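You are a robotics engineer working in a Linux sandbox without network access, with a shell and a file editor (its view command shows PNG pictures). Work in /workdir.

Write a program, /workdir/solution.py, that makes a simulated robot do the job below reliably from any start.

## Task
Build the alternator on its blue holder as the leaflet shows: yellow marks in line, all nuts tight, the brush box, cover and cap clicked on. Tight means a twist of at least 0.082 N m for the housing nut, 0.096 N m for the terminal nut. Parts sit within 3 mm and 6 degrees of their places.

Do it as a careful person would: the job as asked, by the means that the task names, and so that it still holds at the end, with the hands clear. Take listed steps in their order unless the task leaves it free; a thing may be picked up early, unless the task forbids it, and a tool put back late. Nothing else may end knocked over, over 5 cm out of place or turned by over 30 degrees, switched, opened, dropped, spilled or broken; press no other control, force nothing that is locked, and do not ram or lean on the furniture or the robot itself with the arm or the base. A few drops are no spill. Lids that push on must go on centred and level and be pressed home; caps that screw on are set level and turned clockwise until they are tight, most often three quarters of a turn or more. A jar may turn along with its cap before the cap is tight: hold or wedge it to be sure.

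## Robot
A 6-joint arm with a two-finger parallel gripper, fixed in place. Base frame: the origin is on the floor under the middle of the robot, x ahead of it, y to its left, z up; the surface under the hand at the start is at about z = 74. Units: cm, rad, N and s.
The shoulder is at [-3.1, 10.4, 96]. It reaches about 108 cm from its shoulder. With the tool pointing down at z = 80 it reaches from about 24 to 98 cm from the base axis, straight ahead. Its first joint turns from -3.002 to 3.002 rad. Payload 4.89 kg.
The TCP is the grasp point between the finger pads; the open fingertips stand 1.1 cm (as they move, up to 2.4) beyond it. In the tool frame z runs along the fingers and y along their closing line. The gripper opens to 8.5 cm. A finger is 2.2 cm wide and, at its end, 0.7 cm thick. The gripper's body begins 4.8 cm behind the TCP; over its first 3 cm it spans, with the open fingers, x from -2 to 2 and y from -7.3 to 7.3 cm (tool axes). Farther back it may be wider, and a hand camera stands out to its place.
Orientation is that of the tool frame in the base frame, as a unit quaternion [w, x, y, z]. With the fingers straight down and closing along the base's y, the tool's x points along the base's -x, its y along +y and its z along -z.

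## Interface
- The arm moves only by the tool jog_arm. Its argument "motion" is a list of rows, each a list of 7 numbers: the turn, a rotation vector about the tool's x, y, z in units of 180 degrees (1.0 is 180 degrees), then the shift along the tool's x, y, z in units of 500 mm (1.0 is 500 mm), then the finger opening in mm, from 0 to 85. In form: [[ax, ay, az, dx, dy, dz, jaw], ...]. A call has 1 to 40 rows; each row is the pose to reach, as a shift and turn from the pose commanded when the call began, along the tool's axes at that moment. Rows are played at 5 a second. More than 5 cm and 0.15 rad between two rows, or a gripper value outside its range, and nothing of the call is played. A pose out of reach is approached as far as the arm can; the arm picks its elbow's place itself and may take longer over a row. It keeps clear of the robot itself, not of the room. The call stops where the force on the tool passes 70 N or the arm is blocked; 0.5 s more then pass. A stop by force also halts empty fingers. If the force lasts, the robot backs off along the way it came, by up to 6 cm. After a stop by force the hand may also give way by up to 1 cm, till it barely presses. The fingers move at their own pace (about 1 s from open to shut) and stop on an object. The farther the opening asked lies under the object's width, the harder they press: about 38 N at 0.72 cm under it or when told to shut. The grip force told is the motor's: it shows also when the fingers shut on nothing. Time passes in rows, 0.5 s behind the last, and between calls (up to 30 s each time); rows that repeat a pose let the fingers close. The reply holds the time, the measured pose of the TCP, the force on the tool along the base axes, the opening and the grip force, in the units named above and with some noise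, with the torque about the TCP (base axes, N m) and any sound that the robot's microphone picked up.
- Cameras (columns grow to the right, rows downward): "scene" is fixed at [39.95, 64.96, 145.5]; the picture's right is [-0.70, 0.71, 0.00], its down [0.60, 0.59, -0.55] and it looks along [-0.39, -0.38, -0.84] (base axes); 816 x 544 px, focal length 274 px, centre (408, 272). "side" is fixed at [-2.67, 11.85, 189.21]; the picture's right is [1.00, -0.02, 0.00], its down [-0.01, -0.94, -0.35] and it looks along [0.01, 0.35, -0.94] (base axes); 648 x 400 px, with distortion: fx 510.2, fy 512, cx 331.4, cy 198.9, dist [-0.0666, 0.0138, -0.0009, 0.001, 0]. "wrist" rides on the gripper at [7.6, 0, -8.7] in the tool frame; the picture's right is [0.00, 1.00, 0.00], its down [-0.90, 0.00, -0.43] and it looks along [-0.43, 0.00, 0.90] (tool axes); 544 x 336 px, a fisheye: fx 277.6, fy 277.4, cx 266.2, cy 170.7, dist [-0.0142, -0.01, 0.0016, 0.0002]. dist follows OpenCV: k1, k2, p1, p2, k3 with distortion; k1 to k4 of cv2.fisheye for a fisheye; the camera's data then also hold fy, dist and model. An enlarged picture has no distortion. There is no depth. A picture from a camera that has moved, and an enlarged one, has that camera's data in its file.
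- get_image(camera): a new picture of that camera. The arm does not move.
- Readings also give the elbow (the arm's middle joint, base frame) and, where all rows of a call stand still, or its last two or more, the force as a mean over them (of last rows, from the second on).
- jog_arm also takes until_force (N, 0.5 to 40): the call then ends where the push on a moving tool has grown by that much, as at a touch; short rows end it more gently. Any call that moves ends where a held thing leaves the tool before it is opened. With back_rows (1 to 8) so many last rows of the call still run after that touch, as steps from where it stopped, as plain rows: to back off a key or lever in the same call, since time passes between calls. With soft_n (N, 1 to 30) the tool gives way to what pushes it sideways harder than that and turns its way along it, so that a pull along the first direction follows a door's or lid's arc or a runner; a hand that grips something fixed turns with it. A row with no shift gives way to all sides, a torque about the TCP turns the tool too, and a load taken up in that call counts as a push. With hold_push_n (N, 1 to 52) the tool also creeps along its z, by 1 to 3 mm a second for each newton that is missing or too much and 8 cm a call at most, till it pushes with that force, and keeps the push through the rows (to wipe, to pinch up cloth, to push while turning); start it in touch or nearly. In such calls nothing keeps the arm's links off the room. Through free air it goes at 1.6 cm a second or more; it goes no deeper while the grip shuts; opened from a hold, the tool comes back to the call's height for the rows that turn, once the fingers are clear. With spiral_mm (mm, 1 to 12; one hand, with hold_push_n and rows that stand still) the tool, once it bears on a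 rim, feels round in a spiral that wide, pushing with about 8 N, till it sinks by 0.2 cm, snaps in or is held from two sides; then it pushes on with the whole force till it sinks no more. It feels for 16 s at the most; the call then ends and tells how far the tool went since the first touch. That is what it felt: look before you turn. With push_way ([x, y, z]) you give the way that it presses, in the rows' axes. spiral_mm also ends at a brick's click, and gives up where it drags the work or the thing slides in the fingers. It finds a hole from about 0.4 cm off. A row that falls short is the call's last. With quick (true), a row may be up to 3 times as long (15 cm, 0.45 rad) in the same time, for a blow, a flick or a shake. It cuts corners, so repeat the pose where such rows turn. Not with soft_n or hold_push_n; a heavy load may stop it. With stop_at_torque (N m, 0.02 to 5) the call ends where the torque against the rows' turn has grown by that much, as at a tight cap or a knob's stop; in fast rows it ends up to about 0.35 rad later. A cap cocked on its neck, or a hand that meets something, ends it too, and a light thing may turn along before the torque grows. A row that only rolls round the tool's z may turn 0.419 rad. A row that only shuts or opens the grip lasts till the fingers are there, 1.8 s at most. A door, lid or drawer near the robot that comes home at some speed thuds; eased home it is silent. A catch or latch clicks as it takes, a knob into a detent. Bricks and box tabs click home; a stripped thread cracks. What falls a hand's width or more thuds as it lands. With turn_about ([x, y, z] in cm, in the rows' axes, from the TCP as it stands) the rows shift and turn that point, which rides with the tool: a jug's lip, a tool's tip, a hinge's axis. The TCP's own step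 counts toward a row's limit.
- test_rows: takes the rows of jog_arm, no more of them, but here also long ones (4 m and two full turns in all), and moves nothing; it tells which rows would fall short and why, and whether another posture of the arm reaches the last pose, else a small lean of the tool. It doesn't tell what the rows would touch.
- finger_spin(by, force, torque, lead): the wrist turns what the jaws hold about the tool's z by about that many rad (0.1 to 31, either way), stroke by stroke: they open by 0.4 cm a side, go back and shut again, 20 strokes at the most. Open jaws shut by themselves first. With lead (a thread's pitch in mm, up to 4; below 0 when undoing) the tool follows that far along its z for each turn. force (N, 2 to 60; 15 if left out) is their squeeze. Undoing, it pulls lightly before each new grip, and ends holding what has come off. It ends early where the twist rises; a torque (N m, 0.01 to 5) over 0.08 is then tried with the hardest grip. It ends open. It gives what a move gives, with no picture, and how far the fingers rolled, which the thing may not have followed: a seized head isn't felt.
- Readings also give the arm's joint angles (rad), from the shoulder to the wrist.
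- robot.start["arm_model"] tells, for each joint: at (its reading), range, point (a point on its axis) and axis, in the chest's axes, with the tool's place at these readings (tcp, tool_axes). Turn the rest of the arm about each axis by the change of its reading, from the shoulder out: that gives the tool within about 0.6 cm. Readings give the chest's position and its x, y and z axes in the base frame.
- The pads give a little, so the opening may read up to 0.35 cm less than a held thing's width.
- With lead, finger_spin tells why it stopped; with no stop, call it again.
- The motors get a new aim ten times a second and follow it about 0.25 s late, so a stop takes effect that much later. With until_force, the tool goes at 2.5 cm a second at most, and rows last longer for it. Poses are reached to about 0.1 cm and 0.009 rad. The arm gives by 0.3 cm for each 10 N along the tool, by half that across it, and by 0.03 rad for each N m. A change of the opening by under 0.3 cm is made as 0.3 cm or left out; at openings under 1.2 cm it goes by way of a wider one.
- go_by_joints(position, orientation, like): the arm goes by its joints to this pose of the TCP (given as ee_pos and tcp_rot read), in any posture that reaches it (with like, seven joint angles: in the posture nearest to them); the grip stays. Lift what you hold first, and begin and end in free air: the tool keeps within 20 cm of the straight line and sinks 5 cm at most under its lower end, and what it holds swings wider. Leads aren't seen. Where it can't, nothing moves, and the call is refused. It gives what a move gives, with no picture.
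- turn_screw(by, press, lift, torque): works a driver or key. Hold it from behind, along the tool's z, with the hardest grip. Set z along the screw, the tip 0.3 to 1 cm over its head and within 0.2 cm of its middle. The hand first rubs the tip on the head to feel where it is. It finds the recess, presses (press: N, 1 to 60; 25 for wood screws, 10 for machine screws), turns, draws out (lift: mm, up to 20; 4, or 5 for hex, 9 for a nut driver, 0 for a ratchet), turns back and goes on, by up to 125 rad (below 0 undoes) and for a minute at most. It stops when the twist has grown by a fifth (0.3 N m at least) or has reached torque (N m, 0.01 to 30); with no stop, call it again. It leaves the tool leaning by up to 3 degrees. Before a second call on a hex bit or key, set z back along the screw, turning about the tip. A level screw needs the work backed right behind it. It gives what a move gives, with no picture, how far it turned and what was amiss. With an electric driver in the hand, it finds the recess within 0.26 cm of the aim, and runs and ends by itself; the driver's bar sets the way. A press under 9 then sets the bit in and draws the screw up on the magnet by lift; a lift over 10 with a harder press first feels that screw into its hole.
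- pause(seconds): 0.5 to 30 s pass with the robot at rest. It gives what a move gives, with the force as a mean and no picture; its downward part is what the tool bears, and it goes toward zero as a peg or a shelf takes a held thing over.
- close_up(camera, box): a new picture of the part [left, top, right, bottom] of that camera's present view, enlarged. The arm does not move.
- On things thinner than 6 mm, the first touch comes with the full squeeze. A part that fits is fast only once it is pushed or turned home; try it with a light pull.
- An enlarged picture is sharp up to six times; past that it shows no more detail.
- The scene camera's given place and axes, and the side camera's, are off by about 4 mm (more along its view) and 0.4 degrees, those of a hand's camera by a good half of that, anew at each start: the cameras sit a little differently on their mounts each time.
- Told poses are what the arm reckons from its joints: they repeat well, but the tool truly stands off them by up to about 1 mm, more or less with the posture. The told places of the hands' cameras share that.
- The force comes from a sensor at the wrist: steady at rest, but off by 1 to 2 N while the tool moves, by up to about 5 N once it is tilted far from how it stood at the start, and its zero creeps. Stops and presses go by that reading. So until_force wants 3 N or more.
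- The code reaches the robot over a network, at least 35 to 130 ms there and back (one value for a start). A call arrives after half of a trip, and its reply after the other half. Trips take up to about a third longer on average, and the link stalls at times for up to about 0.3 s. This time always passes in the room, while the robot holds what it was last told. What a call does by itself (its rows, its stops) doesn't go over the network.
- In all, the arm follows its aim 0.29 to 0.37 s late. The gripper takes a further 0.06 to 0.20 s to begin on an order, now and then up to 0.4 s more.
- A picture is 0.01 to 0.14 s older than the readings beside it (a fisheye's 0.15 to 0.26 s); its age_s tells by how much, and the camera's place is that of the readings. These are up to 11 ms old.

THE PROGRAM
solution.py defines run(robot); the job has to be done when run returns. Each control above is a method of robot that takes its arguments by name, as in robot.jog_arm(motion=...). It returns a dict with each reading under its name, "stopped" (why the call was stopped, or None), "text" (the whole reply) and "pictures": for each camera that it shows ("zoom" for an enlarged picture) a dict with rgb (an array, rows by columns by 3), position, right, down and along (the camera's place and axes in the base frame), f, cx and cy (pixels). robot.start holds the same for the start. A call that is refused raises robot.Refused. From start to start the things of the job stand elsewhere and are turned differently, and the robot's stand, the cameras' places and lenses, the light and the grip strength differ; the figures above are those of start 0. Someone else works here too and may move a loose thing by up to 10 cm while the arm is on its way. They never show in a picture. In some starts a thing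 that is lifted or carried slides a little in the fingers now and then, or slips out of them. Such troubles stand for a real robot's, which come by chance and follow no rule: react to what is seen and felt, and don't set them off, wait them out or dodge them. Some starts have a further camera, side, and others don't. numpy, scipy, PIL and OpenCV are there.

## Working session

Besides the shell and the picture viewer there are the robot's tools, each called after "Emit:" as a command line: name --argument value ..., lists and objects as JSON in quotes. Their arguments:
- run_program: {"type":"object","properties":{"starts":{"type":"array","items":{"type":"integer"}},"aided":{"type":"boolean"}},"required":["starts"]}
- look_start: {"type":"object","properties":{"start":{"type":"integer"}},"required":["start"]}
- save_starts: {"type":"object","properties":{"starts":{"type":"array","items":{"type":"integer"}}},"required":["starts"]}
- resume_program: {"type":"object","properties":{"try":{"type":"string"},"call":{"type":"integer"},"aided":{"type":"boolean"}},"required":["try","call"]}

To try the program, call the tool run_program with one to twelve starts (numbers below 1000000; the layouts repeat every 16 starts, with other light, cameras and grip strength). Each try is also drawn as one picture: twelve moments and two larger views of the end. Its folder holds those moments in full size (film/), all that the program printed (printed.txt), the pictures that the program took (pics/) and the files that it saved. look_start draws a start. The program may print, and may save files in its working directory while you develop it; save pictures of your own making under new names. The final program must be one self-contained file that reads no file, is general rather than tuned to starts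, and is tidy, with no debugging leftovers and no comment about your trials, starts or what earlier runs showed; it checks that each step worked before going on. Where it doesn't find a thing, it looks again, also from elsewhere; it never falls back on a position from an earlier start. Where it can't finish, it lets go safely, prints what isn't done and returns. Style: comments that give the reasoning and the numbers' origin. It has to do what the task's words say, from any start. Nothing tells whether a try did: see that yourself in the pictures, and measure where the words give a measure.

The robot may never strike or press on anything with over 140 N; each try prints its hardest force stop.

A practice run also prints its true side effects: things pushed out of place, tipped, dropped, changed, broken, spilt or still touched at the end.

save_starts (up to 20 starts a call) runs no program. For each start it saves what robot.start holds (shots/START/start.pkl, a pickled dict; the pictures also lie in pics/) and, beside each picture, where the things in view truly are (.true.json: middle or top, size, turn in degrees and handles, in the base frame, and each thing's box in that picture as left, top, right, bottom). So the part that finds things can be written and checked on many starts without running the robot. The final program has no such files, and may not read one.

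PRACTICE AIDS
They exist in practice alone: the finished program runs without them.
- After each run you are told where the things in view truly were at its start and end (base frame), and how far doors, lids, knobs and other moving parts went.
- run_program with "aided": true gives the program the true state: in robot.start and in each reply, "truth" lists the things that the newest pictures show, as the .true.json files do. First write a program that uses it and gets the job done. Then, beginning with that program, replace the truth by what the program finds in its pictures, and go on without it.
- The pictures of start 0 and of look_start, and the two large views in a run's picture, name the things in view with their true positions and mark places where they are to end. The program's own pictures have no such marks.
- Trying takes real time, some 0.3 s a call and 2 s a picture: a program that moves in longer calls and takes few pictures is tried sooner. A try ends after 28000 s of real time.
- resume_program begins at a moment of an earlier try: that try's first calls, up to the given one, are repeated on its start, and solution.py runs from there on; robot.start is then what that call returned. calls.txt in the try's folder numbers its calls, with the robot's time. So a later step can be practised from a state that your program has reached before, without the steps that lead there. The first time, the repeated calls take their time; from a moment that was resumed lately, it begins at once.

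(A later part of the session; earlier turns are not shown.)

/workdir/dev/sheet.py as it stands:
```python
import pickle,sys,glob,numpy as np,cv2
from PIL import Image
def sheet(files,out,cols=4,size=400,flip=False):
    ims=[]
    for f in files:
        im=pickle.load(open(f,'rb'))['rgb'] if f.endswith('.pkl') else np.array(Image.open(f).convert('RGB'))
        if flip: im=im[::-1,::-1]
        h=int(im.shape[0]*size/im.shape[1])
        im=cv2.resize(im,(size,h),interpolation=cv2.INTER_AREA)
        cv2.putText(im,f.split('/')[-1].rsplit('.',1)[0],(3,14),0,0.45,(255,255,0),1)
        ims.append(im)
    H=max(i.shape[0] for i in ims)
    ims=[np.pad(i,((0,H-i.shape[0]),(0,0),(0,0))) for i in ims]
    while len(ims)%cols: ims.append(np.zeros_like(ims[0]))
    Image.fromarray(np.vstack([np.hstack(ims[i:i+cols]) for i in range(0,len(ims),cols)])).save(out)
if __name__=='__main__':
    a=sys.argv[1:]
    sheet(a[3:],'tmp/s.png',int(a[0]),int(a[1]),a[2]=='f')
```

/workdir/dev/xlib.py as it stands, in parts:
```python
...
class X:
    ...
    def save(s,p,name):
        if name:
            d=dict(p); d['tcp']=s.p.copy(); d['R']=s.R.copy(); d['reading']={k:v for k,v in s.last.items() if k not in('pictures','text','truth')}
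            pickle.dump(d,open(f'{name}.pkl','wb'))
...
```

```bash
cd /workdir; R=runs/008_start0; python3 dev/sheet.py 4 400 f $R/holder_{0,9}.pkl $R/pin{A,B}_9.pkl $R/de_{0,9}.pkl $R/stator_{0,9}.pkl $R/rotor_{1,9}.pkl $R/rtop_9.pkl $R/sleeve_9.pkl $R/sr_{1,2,5,6}.pkl
```

```text
(no output)
```

View /workdir/tmp/s.png

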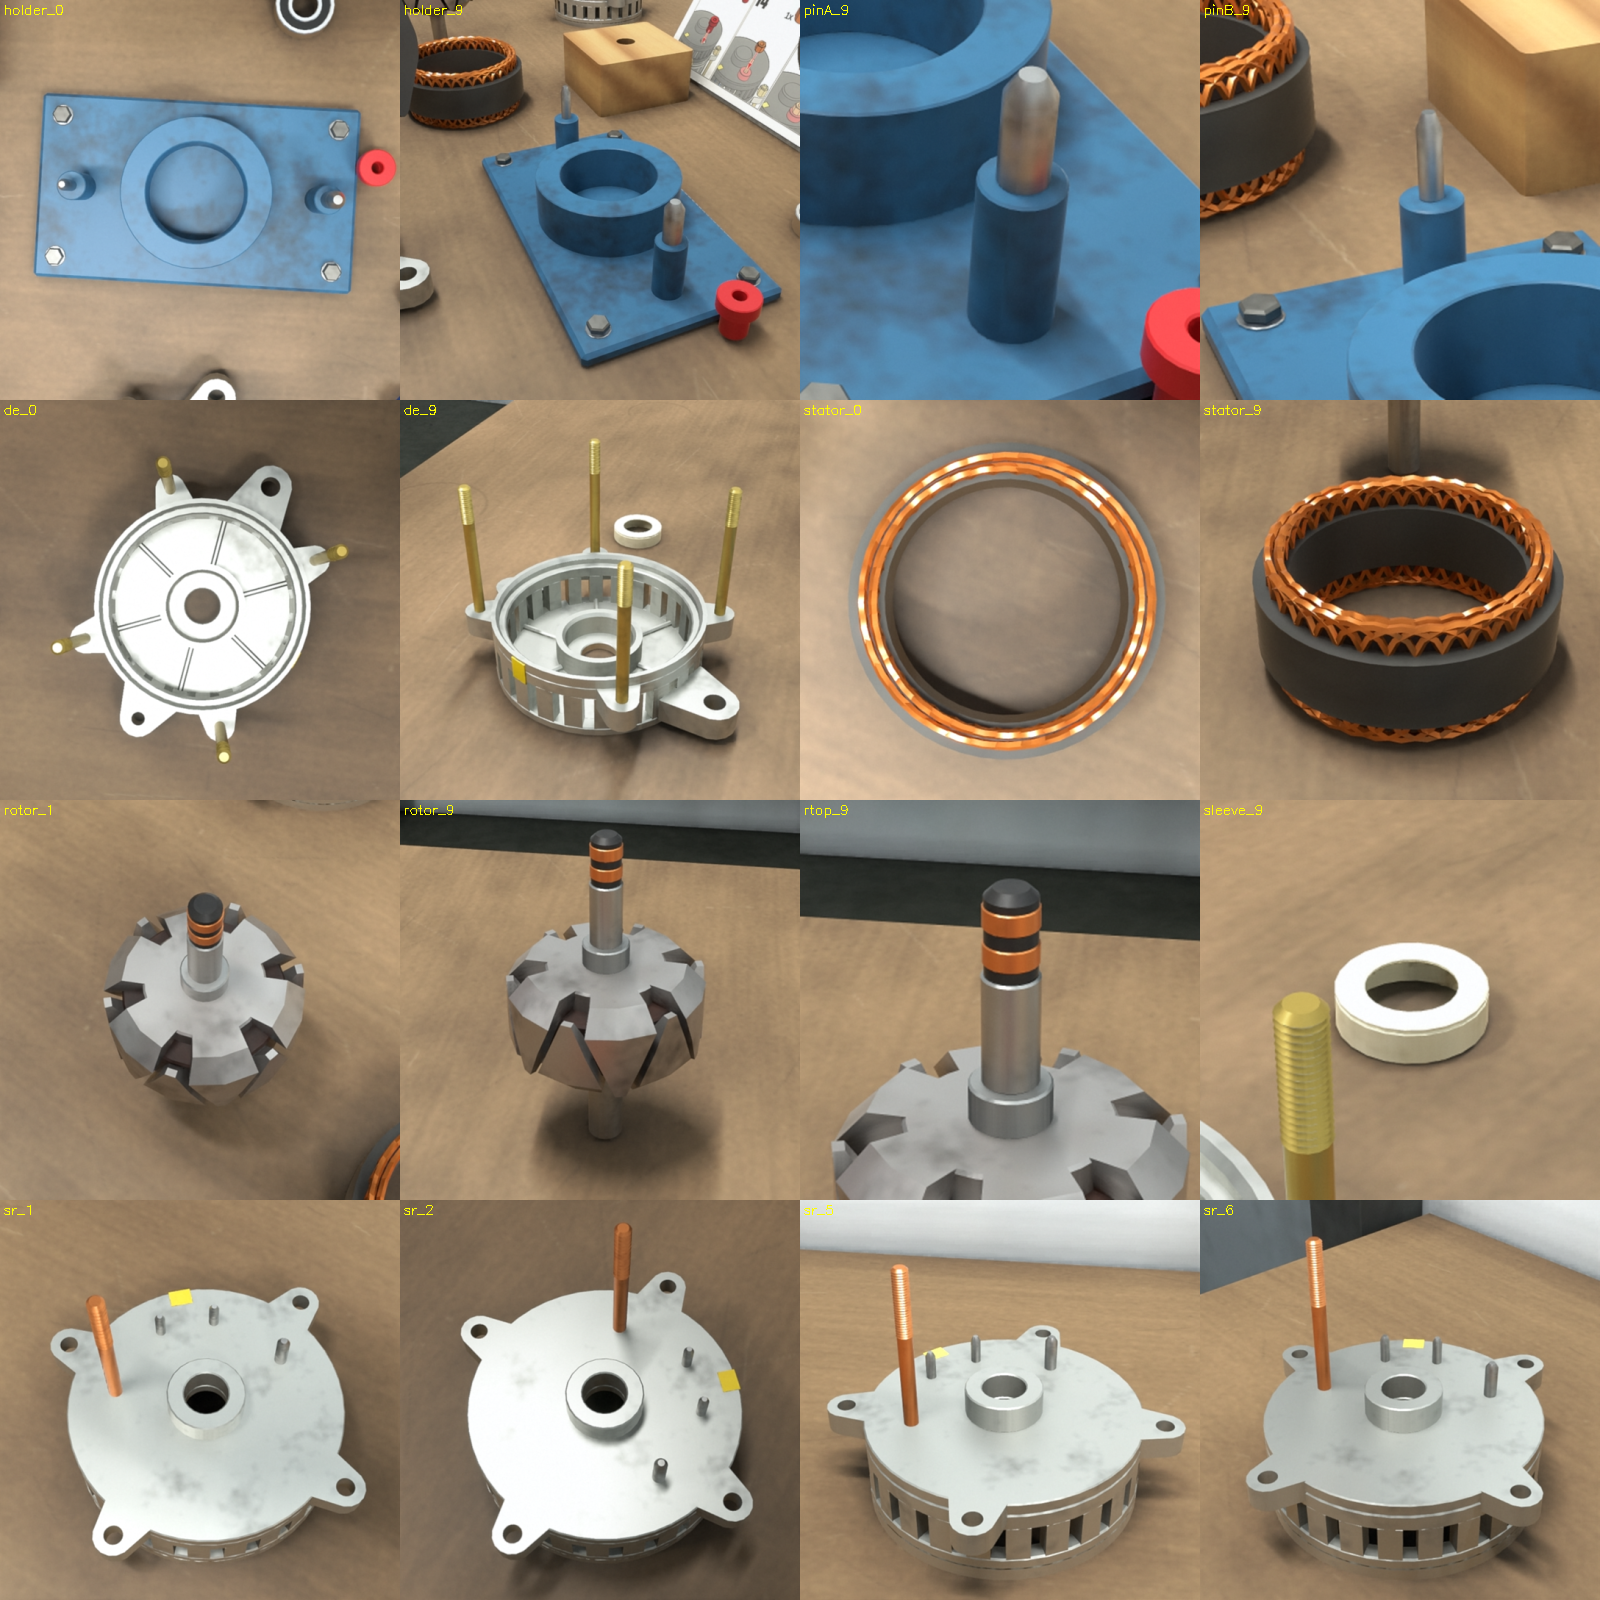

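```bash
cd /workdir
cat > tmp/mount.py <<'EOF'
import pickle,glob,numpy as np
from scipy.spatial.transform import Rotation as Rot
L=[];M=[]
for f in glob.glob('runs/00[78]_start0/*.pkl'):
    d=pickle.load(open(f,'rb'))
    Rc=np.array([d['right'],d['down'],d['along']]).T
    L.append(d['R'].T@(d['position']-d['tcp'])); M.append(d['R'].T@Rc)
L=np.array(L);print(np.median(L,0),L.std(0)); r=Rot.from_matrix(M); m=r.mean(); print(m.as_matrix().round(4), (m.inv()*r).as_rotvec().std(0))
for s in range(16):
    st=pickle.load(open(f'shots/{s}/start.pkl','rb')); d=st['pictures']['wrist']; a=st['arm_model']
    Rt=np.array(a['tool_axes']).T; Rc=np.array([d['right'],d['down'],d['along']]).T
    print(s,(Rt.T@(d['position']-st['ee_pos'])).round(2),(m.inv()*Rot.from_matrix(Rt.T@Rc)).as_rotvec().round(4),a['point'][0],(np.array(a['tcp'])+st['chest position']-st['ee_pos']).round(2),d['cx'],d['cy'])
EOF
python3 tmp/mount.py
```

```text
[ 7.58724868 -0.02153251 -8.6590707 ] [0.0289791  0.02442127 0.01603997]
[[-1.700e-03 -9.023e-01 -4.310e-01]
 [ 1.000e+00 -1.800e-03 -3.000e-04]
 [-5.000e-04 -4.310e-01  9.023e-01]] [0.00146934 0.00136799 0.00120536]
0 [ 7.54  0.01 -8.63] [0.0023 0.001  0.0008] [6.0, 0.0, 0.0] [-0.01  0.01  0.  ] 266.2 170.7
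1 [ 7.58  0.02 -8.64] [ 0.0011  0.0025 -0.0014] [6.0, 0.0, 0.0] [0.01 0.   0.  ] 266.2 170.7
2 [ 7.61 -0.02 -8.67] [ 0.0011 -0.0009 -0.0026] [6.0, 0.0, 0.0] [-0.04 -0.01 -0.01] 266.2 170.7
3 [ 7.56  0.05 -8.69] [ 0.0004 -0.0002 -0.0004] [6.0, 0.0, 0.0] [-0.03  0.01  0.01] 266.2 170.7
4 [ 7.58  0.05 -8.63] [ 0.001   0.0013 -0.0017] [6.0, 0.0, 0.0] [-0.01  0.02  0.01] 266.2 170.7
5 [ 7.55  0.04 -8.7 ] [ 0.0024  0.0023 -0.0012] [6.0, 0.0, 0.0] [0.01 0.01 0.03] 266.2 170.7
6 [ 7.55 -0.04 -8.62] [ 0.0011  0.0002 -0.0025] [6.0, 0.0, 0.0] [ 0.01 -0.02 -0.02] 266.2 170.7
7 [ 7.54 -0.03 -8.66] [ 0.0016  0.0016 -0.0008] [6.0, 0.0, 0.0] [0.01 0.01 0.  ] 266.2 170.7
8 [ 7.58  0.03 -8.65] [ 0.0016 -0.0001 -0.0019] [6.0, 0.0, 0.0] [-0.04 -0.01  0.  ] 266.2 170.7
9 [ 7.54  0.01 -8.67] [ 0.001   0.0012 -0.0024] [6.0, 0.0, 0.0] [-0.02 -0.02  0.03] 266.2 170.7
10 [ 7.56 -0.01 -8.65] [ 0.0013  0.001  -0.0023] [6.0, 0.0, 0.0] [-0.01  0.   -0.01] 266.2 170.7
11 [ 7.61 -0.03 -8.64] [ 0.0029  0.     -0.0027] [6.0, 0.0, 0.0] [-0.01  0.01  0.  ] 266.2 170.7
12 [ 7.59 -0.03 -8.65] [ 0.0006 -0.0005 -0.0009] [6.0, 0.0, 0.0] [-0.01  0.01  0.  ] 266.2 170.7
13 [ 7.55 -0.02 -8.63] [ 0.0012  0.0009 -0.0012] [6.0, 0.0, 0.0] [0.   0.01 0.  ] 266.2 170.7
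14 [ 7.55  0.03 -8.65] [ 0.0013 -0.0008  0.    ] [6.0, 0.0, 0.0] [ 0.01 -0.   -0.02] 266.2 170.7
15 [ 7.57 -0.03 -8.65] [-0.0007  0.0002 -0.0028] [6.0, 0.0, 0.0] [ 0.02 -0.01  0.03] 266.2 170.7
```

```bash
cd /workdir; cat > dev/fit0.py <<'EOF'
import numpy as np, cv2, pickle, glob, math
from scipy.spatial.transform import Rotation as Rot
from scipy.ndimage import map_coordinates
from PIL import Image
def Rz(a):
    c,s=math.cos(a),math.sin(a); return np.array([[c,-s,0],[s,c,0],[0,0,1.]])
class V:
    def __init__(s,f):
        d=pickle.load(open(f,'rb')) if isinstance(f,str) else f; s.d=d; s.name=f if isinstance(f,str) else ''
        s.rgb=d['rgb']; s.f=d['f']; s.c=np.array([d['cx'],d['cy']])
        s.R0=np.array([d['right'],d['down'],d['along']]).T; s.p0=np.array(d['position'])
        s.img=cv2.GaussianBlur(np.sqrt(s.rgb.astype(np.float32)/255),(0,0),1.0)
        s.set(np.zeros(6))
    def set(s,h):
        s.R=s.R0@Rot.from_rotvec(h[3:]).as_matrix(); s.p=s.p0+s.R0@h[:3]
    def proj(s,P):
        q=(np.asarray(P)-s.p)@s.R; return q[...,:2]/q[...,2:]*s.f+s.c
    def back(s,uv,z):
        d=np.append((np.asarray(uv,float)-s.c)/s.f,1)@s.R.T; return s.p+d*(z-s.p[2])/d[2]
def ring(c,r,z,n=48,a0=0,a1=2*math.pi):
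    a=a0+(np.arange(n)+.5)*(a1-a0)/n
    return np.c_[c[0]+r*np.cos(a),c[1]+r*np.sin(a),np.full(n,z)],np.c_[-np.sin(a),np.cos(a),np.zeros(n)]
def edges(v,P,T,w):
    u=v.proj(P); t=v.proj(P+T*0.01)-u; t/=np.linalg.norm(t,axis=1)[:,None]+1e-12; n=np.c_[-t[:,1],t[:,0]]
    k=np.arange(-w-1,w+2)
    xy=(u[:,None]+n[:,None]*k[None,:,None]).astype(np.float32)
    pr=sum(cv2.remap(v.img,xy[...,0]+t[:,None,0].astype(np.float32)*o,xy[...,1]+t[:,None,1].astype(np.float32)*o,cv2.INTER_LINEAR,borderMode=cv2.BORDER_REPLICATE) for o in(-1.5,0,1.5))/3
    g=np.linalg.norm(pr[:,2:]-pr[:,:-2],axis=2)/2
    kk=k[1:-1]
    sc=g*np.exp(-.5*(kk/(0.7*w))**2)
    pk=np.zeros_like(g,bool); pk[:,1:-1]=(g[:,1:-1]>=g[:,2:])&(g[:,1:-1]>=g[:,:-2])
    i=np.clip(np.argmax(sc*pk,1),1,len(kk)-2); r=np.arange(len(i))
    a,b,c=g[r,i-1],g[r,i],g[r,i+1]
    off=kk[i]+np.clip(0.5*(a-c)/np.minimum(a-2*b+c,-1e-9),-.5,.5)
    H,W=v.img.shape[:2]
    ok=pk[r,i]&(u[:,0]>3)&(u[:,1]>3)&(u[:,0]<W-4)&(u[:,1]<H-4)
    return u+n*off[:,None],n,np.minimum(b/0.02,1)*ok
def solve(model,x0,views,wins=(14,9,6,4,3,3),prior=None,verbose=False):
    """model(x,view)->(P,T); may call view.set"""
    x=np.array(x0,float)
    for w in wins:
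        A=[];B=[];Wt=[]
        for v in views:
            P,T=model(x,v); q,n,wt=edges(v,P,T,w); u=v.proj(P)
            r=((q-u)*n).sum(1); J=np.zeros((len(r),len(x)))
            for j in range(len(x)):
                y=x.copy(); y[j]+=1e-4; P2,_=model(y,v); J[:,j]=((v.proj(P2)-u)*n).sum(1)/1e-4
            model(x,v); A.append(J);B.append(r);Wt.append(wt)
        J=np.vstack(A); r=np.concatenate(B); wt=np.concatenate(Wt); dx=np.zeros(len(x))
        for it in range(6):
            e=r-J@dx; ww=wt/(1+(e/(max(w/4,0.8)))**2)
            H=J.T@(J*ww[:,None])+np.eye(len(x))*1e-3; g=J.T@(ww*r)
            if prior is not None: H+=np.diag(1/np.array(prior)**2); g+=(np.array(x0)-x)/np.array(prior)**2
            dx=np.linalg.solve(H,g)
        x+=dx
    e=r-J@dx
    if verbose:
        i=0
        for v,b in zip(views,B):
            print('   ',v.name.split('/')[-1],'med|e| %.2f'%np.median(np.abs(e[i:i+len(b)])),'w %.2f'%wt[i:i+len(b)].mean()); i+=len(b)
    return x,np.sqrt(np.diag(np.linalg.inv(H)))
def draw(v,P,col=(0,255,0),im=None):
    im=v.rgb.copy() if im is None else im
    for u in v.proj(P): cv2.circle(im,(int(round(u[0]*16)),int(round(u[1]*16))),14,col,-1,cv2.LINE_AA,4)
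    return im
def ortho(v,o,ex,ey,w,h,ppc,grid=0.5):
    """picture of the plane o+ex*a+ey*b, a in w=(a0,a1), b in h=(b0,b1), with a grid"""
    a=np.arange(w[0],w[1],1/ppc); b=np.arange(h[1],h[0],-1/ppc)
    P=np.asarray(o)+a[None,:,None]*np.asarray(ex)+b[:,None,None]*np.asarray(ey)
    u=v.proj(P).astype(np.float32); im=cv2.remap(v.rgb,u[...,0],u[...,1],cv2.INTER_CUBIC)
    ov=im.copy()
    for g in np.arange(math.ceil(w[0]/grid),w[1]/grid)*grid:
        x=int(round((g-w[0])*ppc)); cv2.line(ov,(x,0),(x,im.shape[0]),(0,255,255) if abs(g-round(g))<1e-6 else (0,160,0),1)
    for g in np.arange(math.ceil(h[0]/grid),h[1]/grid)*grid:
        y=int(round((h[1]-g)*ppc)); cv2.line(ov,(0,y),(im.shape[1],y),(0,255,255) if abs(g-round(g))<1e-6 else (0,160,0),1)
    im=cv2.addWeighted(im,.7,ov,.3,0)
    for g in range(math.ceil(w[0]),math.ceil(w[1])): cv2.putText(im,str(g),(int((g-w[0])*ppc)+2,12),0,.4,(255,255,0),1)
    for g in range(math.ceil(h[0]),math.ceil(h[1])): cv2.putText(im,str(g),(1,int((h[1]-g)*ppc)-2),0,.4,(255,255,0),1)
    return im
def tile(ims,cols,out='tmp/s.png'):
    H=max(i.shape[0] for i in ims);W=max(i.shape[1] for i in ims)
    ims=[np.pad(i,((0,H-i.shape[0]),(0,W-i.shape[1]),(0,0))) for i in ims]
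    while len(ims)%cols: ims.append(np.zeros_like(ims[0]))
    Image.fromarray(np.vstack([np.hstack(ims[i:i+cols]) for i in range(0,len(ims),cols)])).save(out)
def load(name): return [V(f) for f in sorted(glob.glob(('runs/008_start0/' if name in 'lb holder pinA pinB de sleeve stator rotor rtop sr'.split() else 'runs/007_start0/')+name+'_*.pkl'))]
EOF
cat > tmp/he.py <<'EOF'
import sys; sys.path.insert(0,'dev')
from fit0 import *
# hand-eye from centroids of the white sleeve top, the red bush top, the red seal
objs={'sleeve':([-11.9,36.3,74.9],1.63),'bush':([12.7,58.7,76.35],1.03),'sb':([33.8,35.9,74.8],1.38),'lb':([8.3,68.2,75.1],1.73)}
views=[];x0=[0]*6
for i,(k,(c,r)) in enumerate(objs.items()):
    for v in load(k): v.i=i; views.append(v)
    x0+=c+[r]
def model(x,v):
    v.set(x[:6]); o=x[6+4*v.i:10+4*v.i]; return ring(o[:2],o[3],o[2],64)
x,sd=solve(model,x0,views,wins=(40,30,20,14,9,6,4,3,3),prior=[.3,.3,.3,.01,.01,.01]+[1]*16,verbose=False)
np.set_printoptions(suppress=True,precision=4)
print(x[:6],sd[:6]);print(x[6:].reshape(-1,4))
ims=[]
for v in views[::3]:
    P,T=model(x,v); ims.append(draw(v,P)[100:-100,100:-100])
tile(ims,5)
EOF
python3 tmp/he.py
```

```text
[ 0.1466  0.1196  0.3055  0.0043  0.002  -0.0087] [0.0036 0.0032 0.0369 0.0002 0.0002 0.0013]
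[[-11.9612  36.3244  74.7933   1.6293]
 [ 12.72    58.732   76.2765   1.0342]
 [ 33.7541  35.9501  74.791    1.3315]
 [  8.1419  68.2257  75.0147   1.5886]]
```

View /workdir/tmp/s.png

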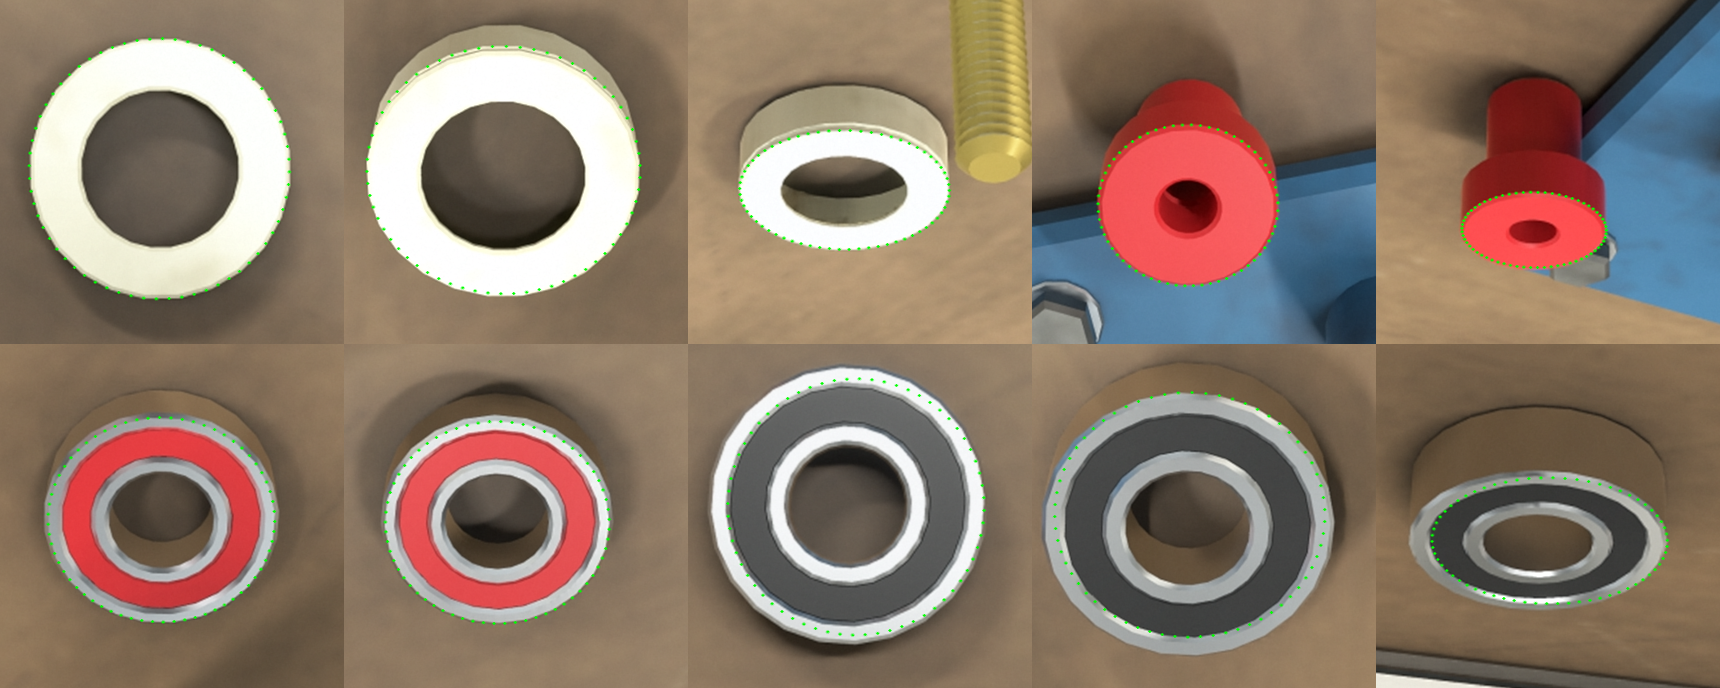

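```bash
cd /workdir; cat > tmp/he.py <<'EOF'
import sys; sys.path.insert(0,'dev')
from fit0 import *
objs={'sleeve':([-11.96,36.32,74.85],1.6,1.0),'bush':([12.72,58.73,76.3],1.03,0.37),'sb':([33.78,35.95,74.8],1.17,0.82),'lb':([8.27,68.22,75.05],1.5,1.0),'holder':([2.65,56.5,76.7],3.8,2.6)}
views=[];x0=[ 0.1466 , 0.1196,  0.2 , 0.0043 , 0.002 , -0.004]
for i,(k,(c,r,r2)) in enumerate(objs.items()):
    for v in load(k): v.i=i; views.append(v)
    x0+=c+[r,r2]
def model(x,v):
    v.set(x[:6]); o=x[6+5*v.i:11+5*v.i]; a=ring(o[:2],o[3],o[2],64); b=ring(o[:2],o[4],o[2],64); return np.vstack([a[0],b[0]]),np.vstack([a[1],b[1]])
x,sd=solve(model,x0,views,wins=(12,9,9,6,4,3,3),prior=[.3,.3,.3,.01,.01,.01]+[1]*25,verbose=True)
np.set_printoptions(suppress=True,precision=4)
print(x[:6],sd[:6]);print(x[6:].reshape(-1,5))
np.save('tmp/he0.npy',x[:6])
EOF
python3 tmp/he.py | awk 'NR<=35{printf "%s%s",$0,(NR%3?"":"\n");next}{print}'
```

```text
    sleeve_0.pkl med|e| 1.60 w 0.87    sleeve_1.pkl med|e| 1.38 w 0.78    sleeve_2.pkl med|e| 0.76 w 0.98
    sleeve_4.pkl med|e| 0.75 w 0.99    sleeve_5.pkl med|e| 0.34 w 1.00    sleeve_7.pkl med|e| 0.84 w 0.95
    sleeve_9.pkl med|e| 0.78 w 0.98    bush_0.pkl med|e| 1.35 w 0.69    bush_1.pkl med|e| 0.96 w 1.00
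    bush_2.pkl med|e| 0.33 w 0.99    bush_4.pkl med|e| 0.32 w 1.00    bush_5.pkl med|e| 1.68 w 0.74
    bush_7.pkl med|e| 0.33 w 0.99    bush_8.pkl med|e| 1.52 w 0.45    sb_0.pkl med|e| 1.30 w 0.69
    sb_1.pkl med|e| 0.43 w 1.00    sb_2.pkl med|e| 0.53 w 1.00    sb_4.pkl med|e| 0.74 w 0.98
    sb_5.pkl med|e| 0.63 w 0.98    sb_7.pkl med|e| 1.04 w 0.97    sb_8.pkl med|e| 0.76 w 0.99
    lb_0.pkl med|e| 0.92 w 0.92    lb_1.pkl med|e| 0.74 w 0.98    lb_2.pkl med|e| 0.59 w 1.00
    lb_4.pkl med|e| 1.25 w 0.92    lb_5.pkl med|e| 0.67 w 0.98    lb_7.pkl med|e| 1.25 w 0.91
    lb_8.pkl med|e| 1.29 w 0.74    holder_0.pkl med|e| 0.29 w 1.00    holder_1.pkl med|e| 0.43 w 0.97
    holder_2.pkl med|e| 0.41 w 0.97    holder_4.pkl med|e| 0.28 w 0.97    holder_5.pkl med|e| 0.49 w 0.97
    holder_7.pkl med|e| 0.65 w 0.99    holder_9.pkl med|e| 0.89 w 0.94[ 0.1304  0.1128 -0.0358  0.0036  0.0028 -0.0168] [0.0025 0.0022 0.0305 0.0001 0.0001 0.001 ]
[[-11.9446  36.3299  74.8187   1.6518   0.9881]
 [ 12.7214  58.7314  76.3115   1.0516   0.3424]
 [ 33.7566  35.9503  74.7294   1.2004   0.8312]
 [  8.2765  68.2248  75.0319   1.4938   1.0113]
 [  2.493   56.7545  77.4807   4.1856   2.8294]]
```

```bash
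cd /workdir; cat > tmp/o1.py <<'EOF'
import sys; sys.path.insert(0,'dev')
from fit0 import *
h=np.array([0.135,0.115,0.1,0.004,0.0025,-0.005])
def L(n):
    vs=load(n)
    for v in vs: v.set(h)
    return {int(v.name.split('_')[-1][:-4]):v for v in vs}
def prof(v,c,w,hh,ppc,grid=.5):
    d=np.append(np.array(c[:2])-v.p[:2],0); d/=np.linalg.norm(d); ex=np.array([d[1],-d[0],0])
    return ortho(v,[c[0],c[1],74],ex,[0,0,1],w,hh,ppc,grid)
def top(v,c,z,yaw,w,hh,ppc,grid=.5):
    R=Rz(yaw); return ortho(v,[c[0],c[1],74+z],R[:,0],R[:,1],w,hh,ppc,grid)
if __name__=='__main__':
    H=L('holder'); c=[2.49,56.75]
    tile([top(H[0],c,0.5,0,(-10,10),(-6,6),45,1),prof(H[9],c,(-7,7),(-3,9),45,1)],2)
EOF
python3 tmp/o1.py
```

```text
(no output)
```

View /workdir/tmp/s.png

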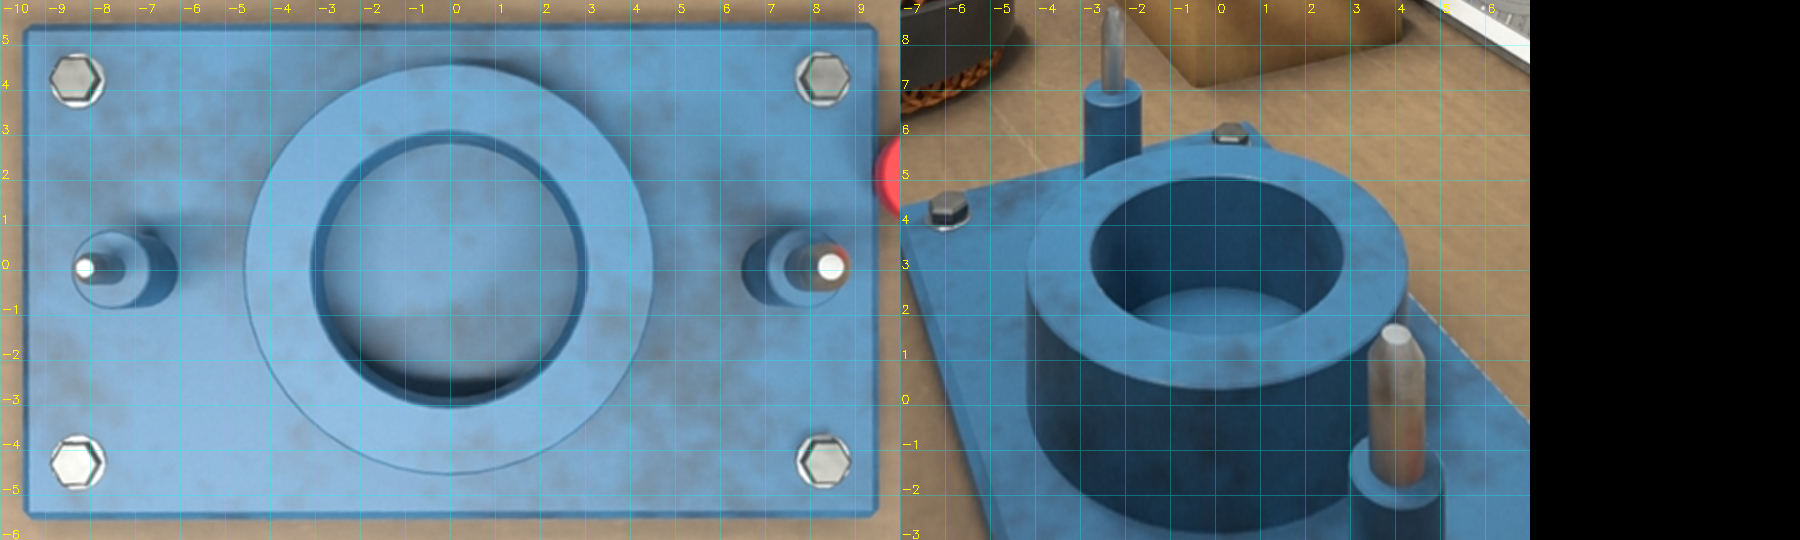

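```bash
cd /workdir; cat > tmp/o2.py <<'EOF'
import sys; sys.path.insert(0,'tmp')
from o1 import *
D=L('de'); S=L('sr'); Ro=L('rotor'); St=L('stator')
ims=[top(D[0],[1.6,38.45],3.0,math.radians(67),(-9,9),(-6.5,6.5),42,1),prof(D[9],[1.6,38.45],(-9,9),(-3,10),42,1),
 top(S[1],[-37.2,73.3],3.6,math.radians(-137),(-9,9),(-6.5,6.5),42,1),prof(S[6],[-37.2,73.3],(-9,9),(-2,11),42,1)]
tile(ims,2)
tile([prof(Ro[9],[-31,52.9],(-4.5,4.5),(-.5,14.5),50,1),prof(St[9],[-17.7,52.4],(-5.5,5.5),(-4,11),50,1),prof(L('cover')[3],[32.4,83.1],(-5.5,5.5),(-4,11),50,1)],3,'tmp/s2.png')
EOF
python3 tmp/o2.py
```

```text
(no output)
```

View /workdir/tmp/s.png

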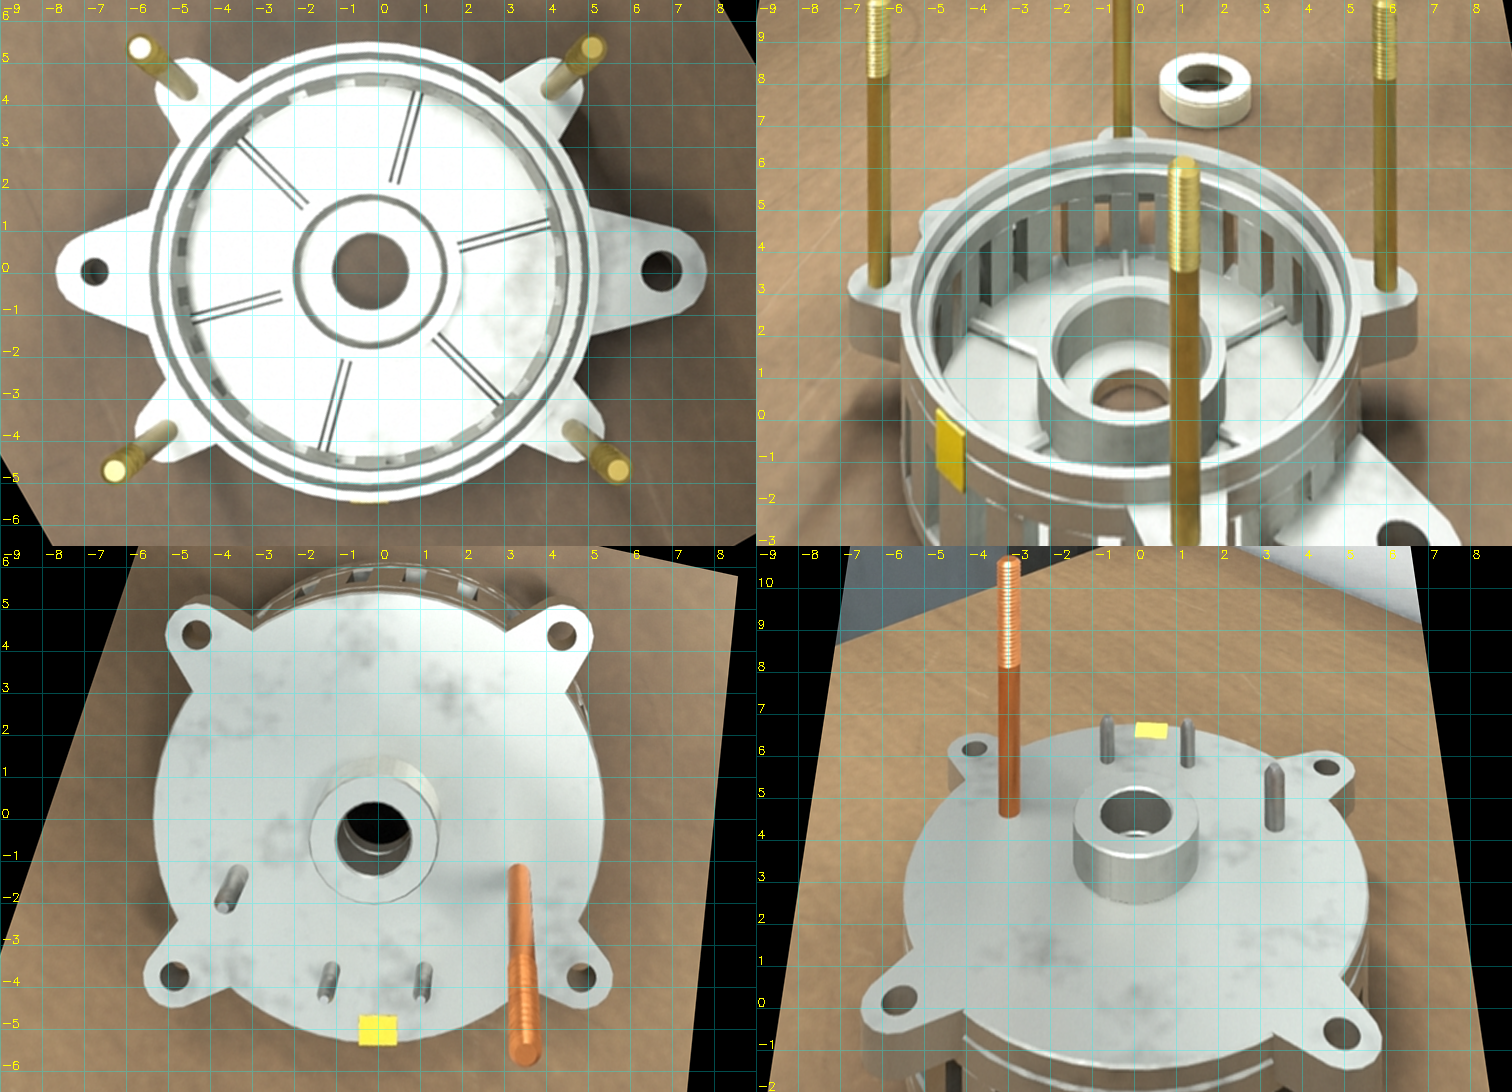

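View /workdir/tmp/s2.png

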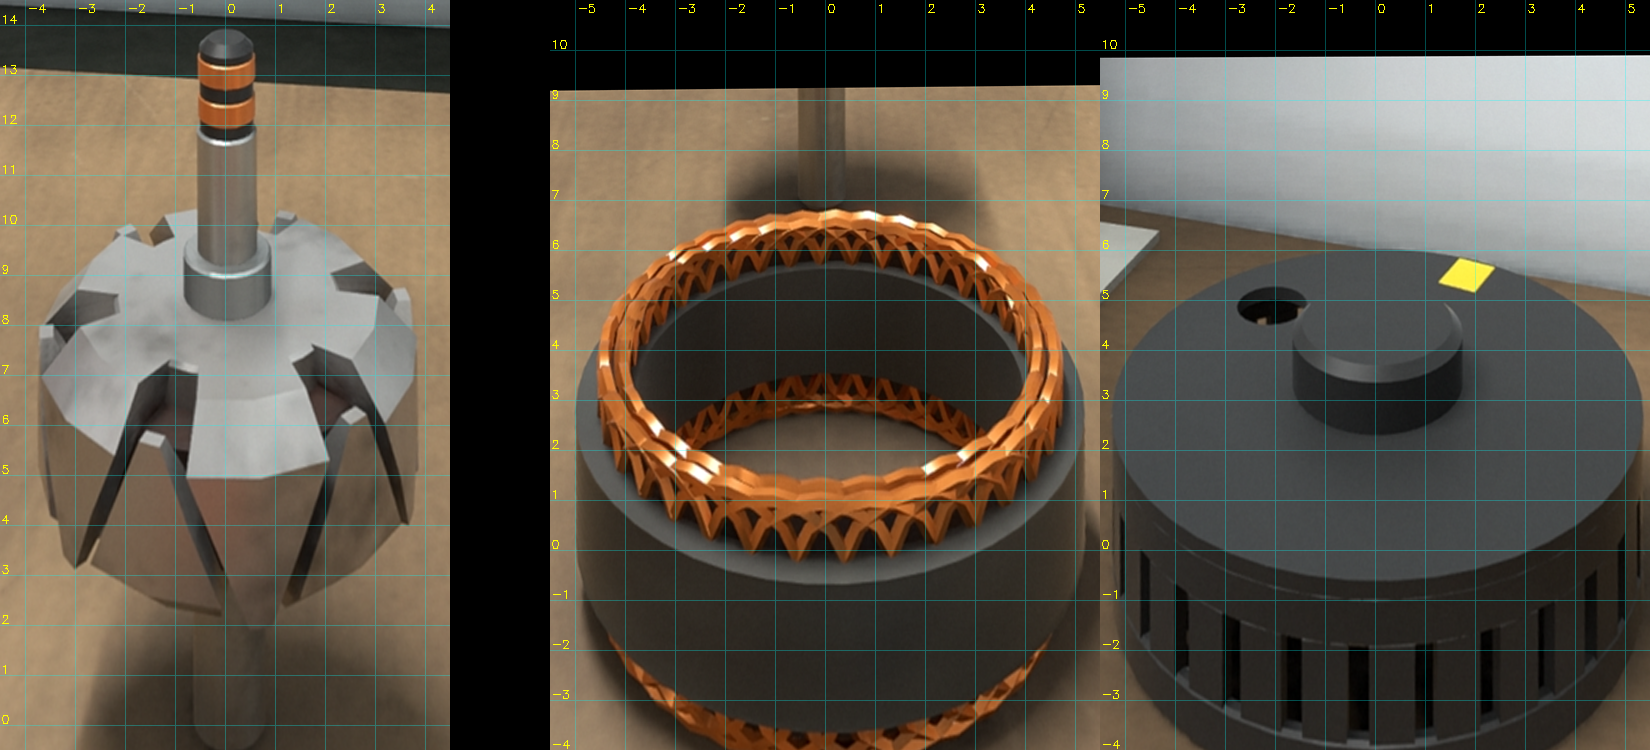

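```bash
cd /workdir; cat > dev/meas.py <<'EOF'
import sys; sys.path.insert(0,'/workdir/dev')
from fit0 import *
np.set_printoptions(suppress=True,precision=3,linewidth=200)
def build(els,solids,cam,keep=None):
    P=[];T=[]
    for e in els:
        if e[0]=='ring':
            _,x,y,r,z,n=e[:6]; a=ring((x,y),r,z,n,*e[6:]); P.append(a[0]);T.append(a[1])
        elif e[0]=='wall':
            _,x,y,r,z0,z1,n=e; d=cam[:2]-[x,y]; L=np.linalg.norm(d); b=math.atan2(d[1],d[0]); g=math.acos(min(1,r/L))
            for s in(-1,1):
                P.append(np.c_[np.full(n,x+r*math.cos(b+s*g)),np.full(n,y+r*math.sin(b+s*g)),np.linspace(z0,z1,n)]);T.append(np.tile([0,0,1.],(n,1)))
        else:
            _,a,b,n=e; a=np.array(a,float);b=np.array(b,float); P.append(a+(b-a)*((np.arange(n)+.5)/n)[:,None]);T.append(np.tile((b-a)/np.linalg.norm(b-a),(n,1)))
    P=np.vstack(P);T=np.vstack(T)
    if keep is None:
        keep=np.ones(len(P),bool); k=(cam[:2]-P[:,:2])/(cam[2]-P[:,2:])
        for x,y,ro,ri,z0,z1 in solids:
            lo=np.maximum(z0-P[:,2],0.04); hi=z1-P[:,2]; o=P[:,:2]-[x,y]
            t=np.clip(-(o*k).sum(1)/((k*k).sum(1)+1e-9),lo,np.maximum(hi,lo)); dist=lambda t:np.linalg.norm(o+k*t[:,None],axis=1)
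            keep&=~((hi>lo)&(dist(t)<ro-0.03)&(np.maximum(dist(lo),dist(hi))>ri+0.03))
    return P,T,keep
def measure(views,fn,par,h,fixed=(),wins=(12,9,6,4,3,3),free_h=False,show=None,prior=0.3):
    names=[k for k in par if k not in fixed]; x0=[par[k] for k in names]+(list(h) if free_h else [])
    cache={}
    class N: pass
    def model(x,v):
        p=N(); p.__dict__.update(par); p.__dict__.update(zip(names,x)); v.set(x[-6:] if free_h else h)
        R=Rz(p.yaw); o=np.array([p.x,p.y,getattr(p,'z',74.)]); els,sol=fn(p)
        P,T,keep=build(els,sol,(v.p-o)@R,cache.get(id(v))); cache[id(v)]=keep
        return P[keep]@R.T+o,T[keep]@R.T
    x=np.array(x0); pr=[prior]*len(names)+([.3,.3,.3,.01,.01,.01] if free_h else [])
    for w in wins:
        cache.clear(); x,sd=solve(model,x,views,wins=(w,),prior=pr)
    print({k:round(float(a),3) for k,a in zip(names,x)}); bad={k:round(float(a),3) for k,a in zip(names,sd) if a>0.02}
    if bad: print('  weak',bad)
    if free_h: print(x[-6:].round(4).tolist(),sd[-6:].round(4).tolist())
    return [draw(v,model(x,v)[0]) for v in views],dict(zip(names,x))
def holder(p):
    e=[('ring',0,0,p.ro,p.zr,60),('ring',0,0,p.ri,p.zr,40),('ring',0,0,p.ro,p.zp,60),('ring',0,0,p.ri,p.zp,40)]
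    s=[(0,0,p.ro,p.ri,0,p.zr)]
    for sx,rt,rp in((1,p.rtA,p.rpA),(-1,p.rtB,p.rpB)):
        e+=[('ring',sx*p.px,0,p.rpost,p.zpost,20),('ring',sx*p.px,0,rt,p.ztip,12),('wall',sx*p.px,0,rp,p.zpost+.2,p.ztip-.7,6),('wall',sx*p.px,0,p.rpost,p.zp+.2,p.zpost-.2,6)]
        s+=[(sx*p.px,0,p.rpost,-1,0,p.zpost),(sx*p.px,0,rp,-1,0,p.ztip-.3)]
        for sy in(1,-1): e.append(('ring',sx*p.bx,sy*p.by,p.rw,p.zw,16)); s.append((sx*p.bx,sy*p.by,.5,-1,0,1.1))
        e+=[('line',(sx*p.lx,-5,p.zp),(sx*p.lx,5,p.zp),20),('line',(-9,sx*p.ly,p.zp),(9,sx*p.ly,p.zp),30)]
    return e,s
def de(p):
    e=[('ring',0,0,p.ro,p.zr,80),('ring',0,0,p.ri,p.zr,80),('ring',0,0,p.bo,p.zb,40),('ring',0,0,p.bi,p.zb,40),('ring',0,0,p.rh,p.zh,24),('ring',p.px,0,p.rA,p.ze,20),('ring',-p.px,0,p.rB,p.ze,20),
       ('ring',p.px,0,p.re,p.ze,20,-1.1,1.1),('ring',-p.px,0,p.re,p.ze,20,math.pi-1.1,math.pi+1.1)]
    s=[(0,0,p.ro,4.7,0,p.zr),(0,0,p.bo,p.bi,0,p.zb)]
    for a in(p.a1,math.pi-p.a1,p.a2,math.pi-p.a2):
        x,y=p.rs*math.cos(a),p.rs*math.sin(a)
        e+=[('wall',x,y,p.rst,4,p.zs-.4,12),('ring',x,y,p.rtip,p.zs,12)]; s.append((x,y,p.rst,-1,2,p.zs-.15))
    return e,s
def sr(p):
    e=[('ring',0,0,p.bo,p.zb,40),('ring',0,0,p.bi,p.zb,30)]+[('ring',0,0,p.ro,p.zt,16,a-.45,a+.45) for a in(0,math.pi/2,math.pi,-math.pi/2)]
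    s=[(0,0,p.bo,p.bi,0,p.zb)]
    for a in(p.a1,math.pi-p.a1,p.a2,math.pi-p.a2):
        x,y=p.rs*math.cos(a),p.rs*math.sin(a); e+=[('ring',x,y,p.rh,p.zt,16),('ring',x,y,p.re,p.zt,12,a-1.2,a+1.2)]
    e+=[('wall',p.tx,p.ty,p.tr,p.zt+.3,p.tz-.4,14),('ring',p.tx,p.ty,p.trt,p.tz,12),('wall',p.kx,p.ky,p.kr,p.zt+.2,p.zt+1.1,8)]
    s+=[(p.tx,p.ty,p.tr,-1,0,p.tz-.15)]
    for sx in(1,-1): e+=[('wall',sx*p.gx,p.gy,p.gr,p.zt+.2,p.zt+.9,8)]
    return e,s
EOF
cat > tmp/m1.py <<'EOF'
import sys; sys.path.insert(0,'dev')
from meas import *
h=[0.135,0.115,0.1,0.004,0.0025,-0.005]
ims,_=measure(load('holder')+load('pinA')+load('pinB'),holder,dict(x=2.49,y=56.75,yaw=0.005,ro=4.18,ri=2.83,zr=3.5,zp=.6,px=7.0,rpost=.8,zpost=3.9,rtA=.24,rtB=.16,rpA=.48,rpB=.33,ztip=6.2,bx=8.3,by=4.3,rw=.6,zw=.7,lx=9.4,ly=5.4),h,free_h=True,wins=(20,14,9,6,4,3,3))
ims2,_=measure(load('de'),de,dict(x=1.6,y=38.45,yaw=math.radians(67),ro=5.35,ri=5.05,zr=3.3,bo=2.15,bi=1.8,zb=2.0,rh=.95,zh=.8,px=7.0,rA=.52,rB=.36,ze=1.7,re=1.1,a1=math.radians(45),a2=math.radians(-38),rs=6.15,rst=.3,zs=9.9,rtip=.17),h,wins=(14,9,6,4,3,3))
ims3,_=measure(load('sr'),sr,dict(x=-37.2,y=73.35,yaw=math.radians(-137),ro=5.35,zt=3.5,bo=1.48,bi=.85,zb=4.7,a1=math.radians(45),a2=math.radians(-38),rs=6.15,rh=.36,re=.7,tx=3.35,ty=-1.2,tr=.24,tz=10,trt=.15,kx=-3.35,ky=-1.2,kr=.22,gx=1.07,gy=-3.5,gr=.18),h,wins=(14,9,6,4,3,3))
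tile([ims[1],ims[6],ims2[2],ims2[-1],ims3[1],ims3[-1]],3)
EOF
python3 tmp/m1.py
```

```text
{'x': 2.5, 'y': 56.757, 'yaw': 0.002, 'ro': 4.135, 'ri': 2.788, 'zr': 3.529, 'zp': 0.596, 'px': 6.75, 'rpost': 0.78, 'zpost': 3.948, 'rtA': 0.0, 'rtB': 0.154, 'rpA': 0.674, 'rpB': 0.305, 'ztip': 6.212, 'bx': 8.136, 'by': 4.156, 'rw': 0.461, 'zw': 0.819, 'lx': 9.437, 'ly': 5.47}
  weak {'bx': 0.021, 'lx': 0.023}
[0.2072, 0.2465, 0.29, 0.007, 0.0008, -0.0036] [0.0128, 0.0099, 0.0728, 0.0003, 0.0004, 0.0005]
{'x': 1.497, 'y': 38.328, 'yaw': 1.17, 'ro': 5.414, 'ri': 5.178, 'zr': 3.385, 'bo': 1.92, 'bi': 1.92, 'zb': 1.653, 'rh': 0.973, 'zh': 0.314, 'px': 7.223, 'rA': 0.495, 'rB': 0.175, 'ze': 1.633, 're': 1.113, 'a1': 0.785, 'a2': -0.665, 'rs': 6.153, 'rst': 0.279, 'zs': 9.827, 'rtip': 0.193}
{'x': -37.192, 'y': 73.32, 'yaw': -2.395, 'ro': 5.394, 'zt': 3.549, 'bo': 1.456, 'bi': 0.848, 'zb': 4.617, 'a1': 0.782, 'a2': -0.666, 'rs': 6.158, 'rh': 0.34, 're': 0.745, 'tx': 3.35, 'ty': -1.357, 'tr': 0.284, 'tz': 10.003, 'trt': 0.212, 'kx': -3.355, 'ky': -1.372, 'kr': 0.244, 'gx': 1.107, 'gy': -3.638, 'gr': 0.189}
```

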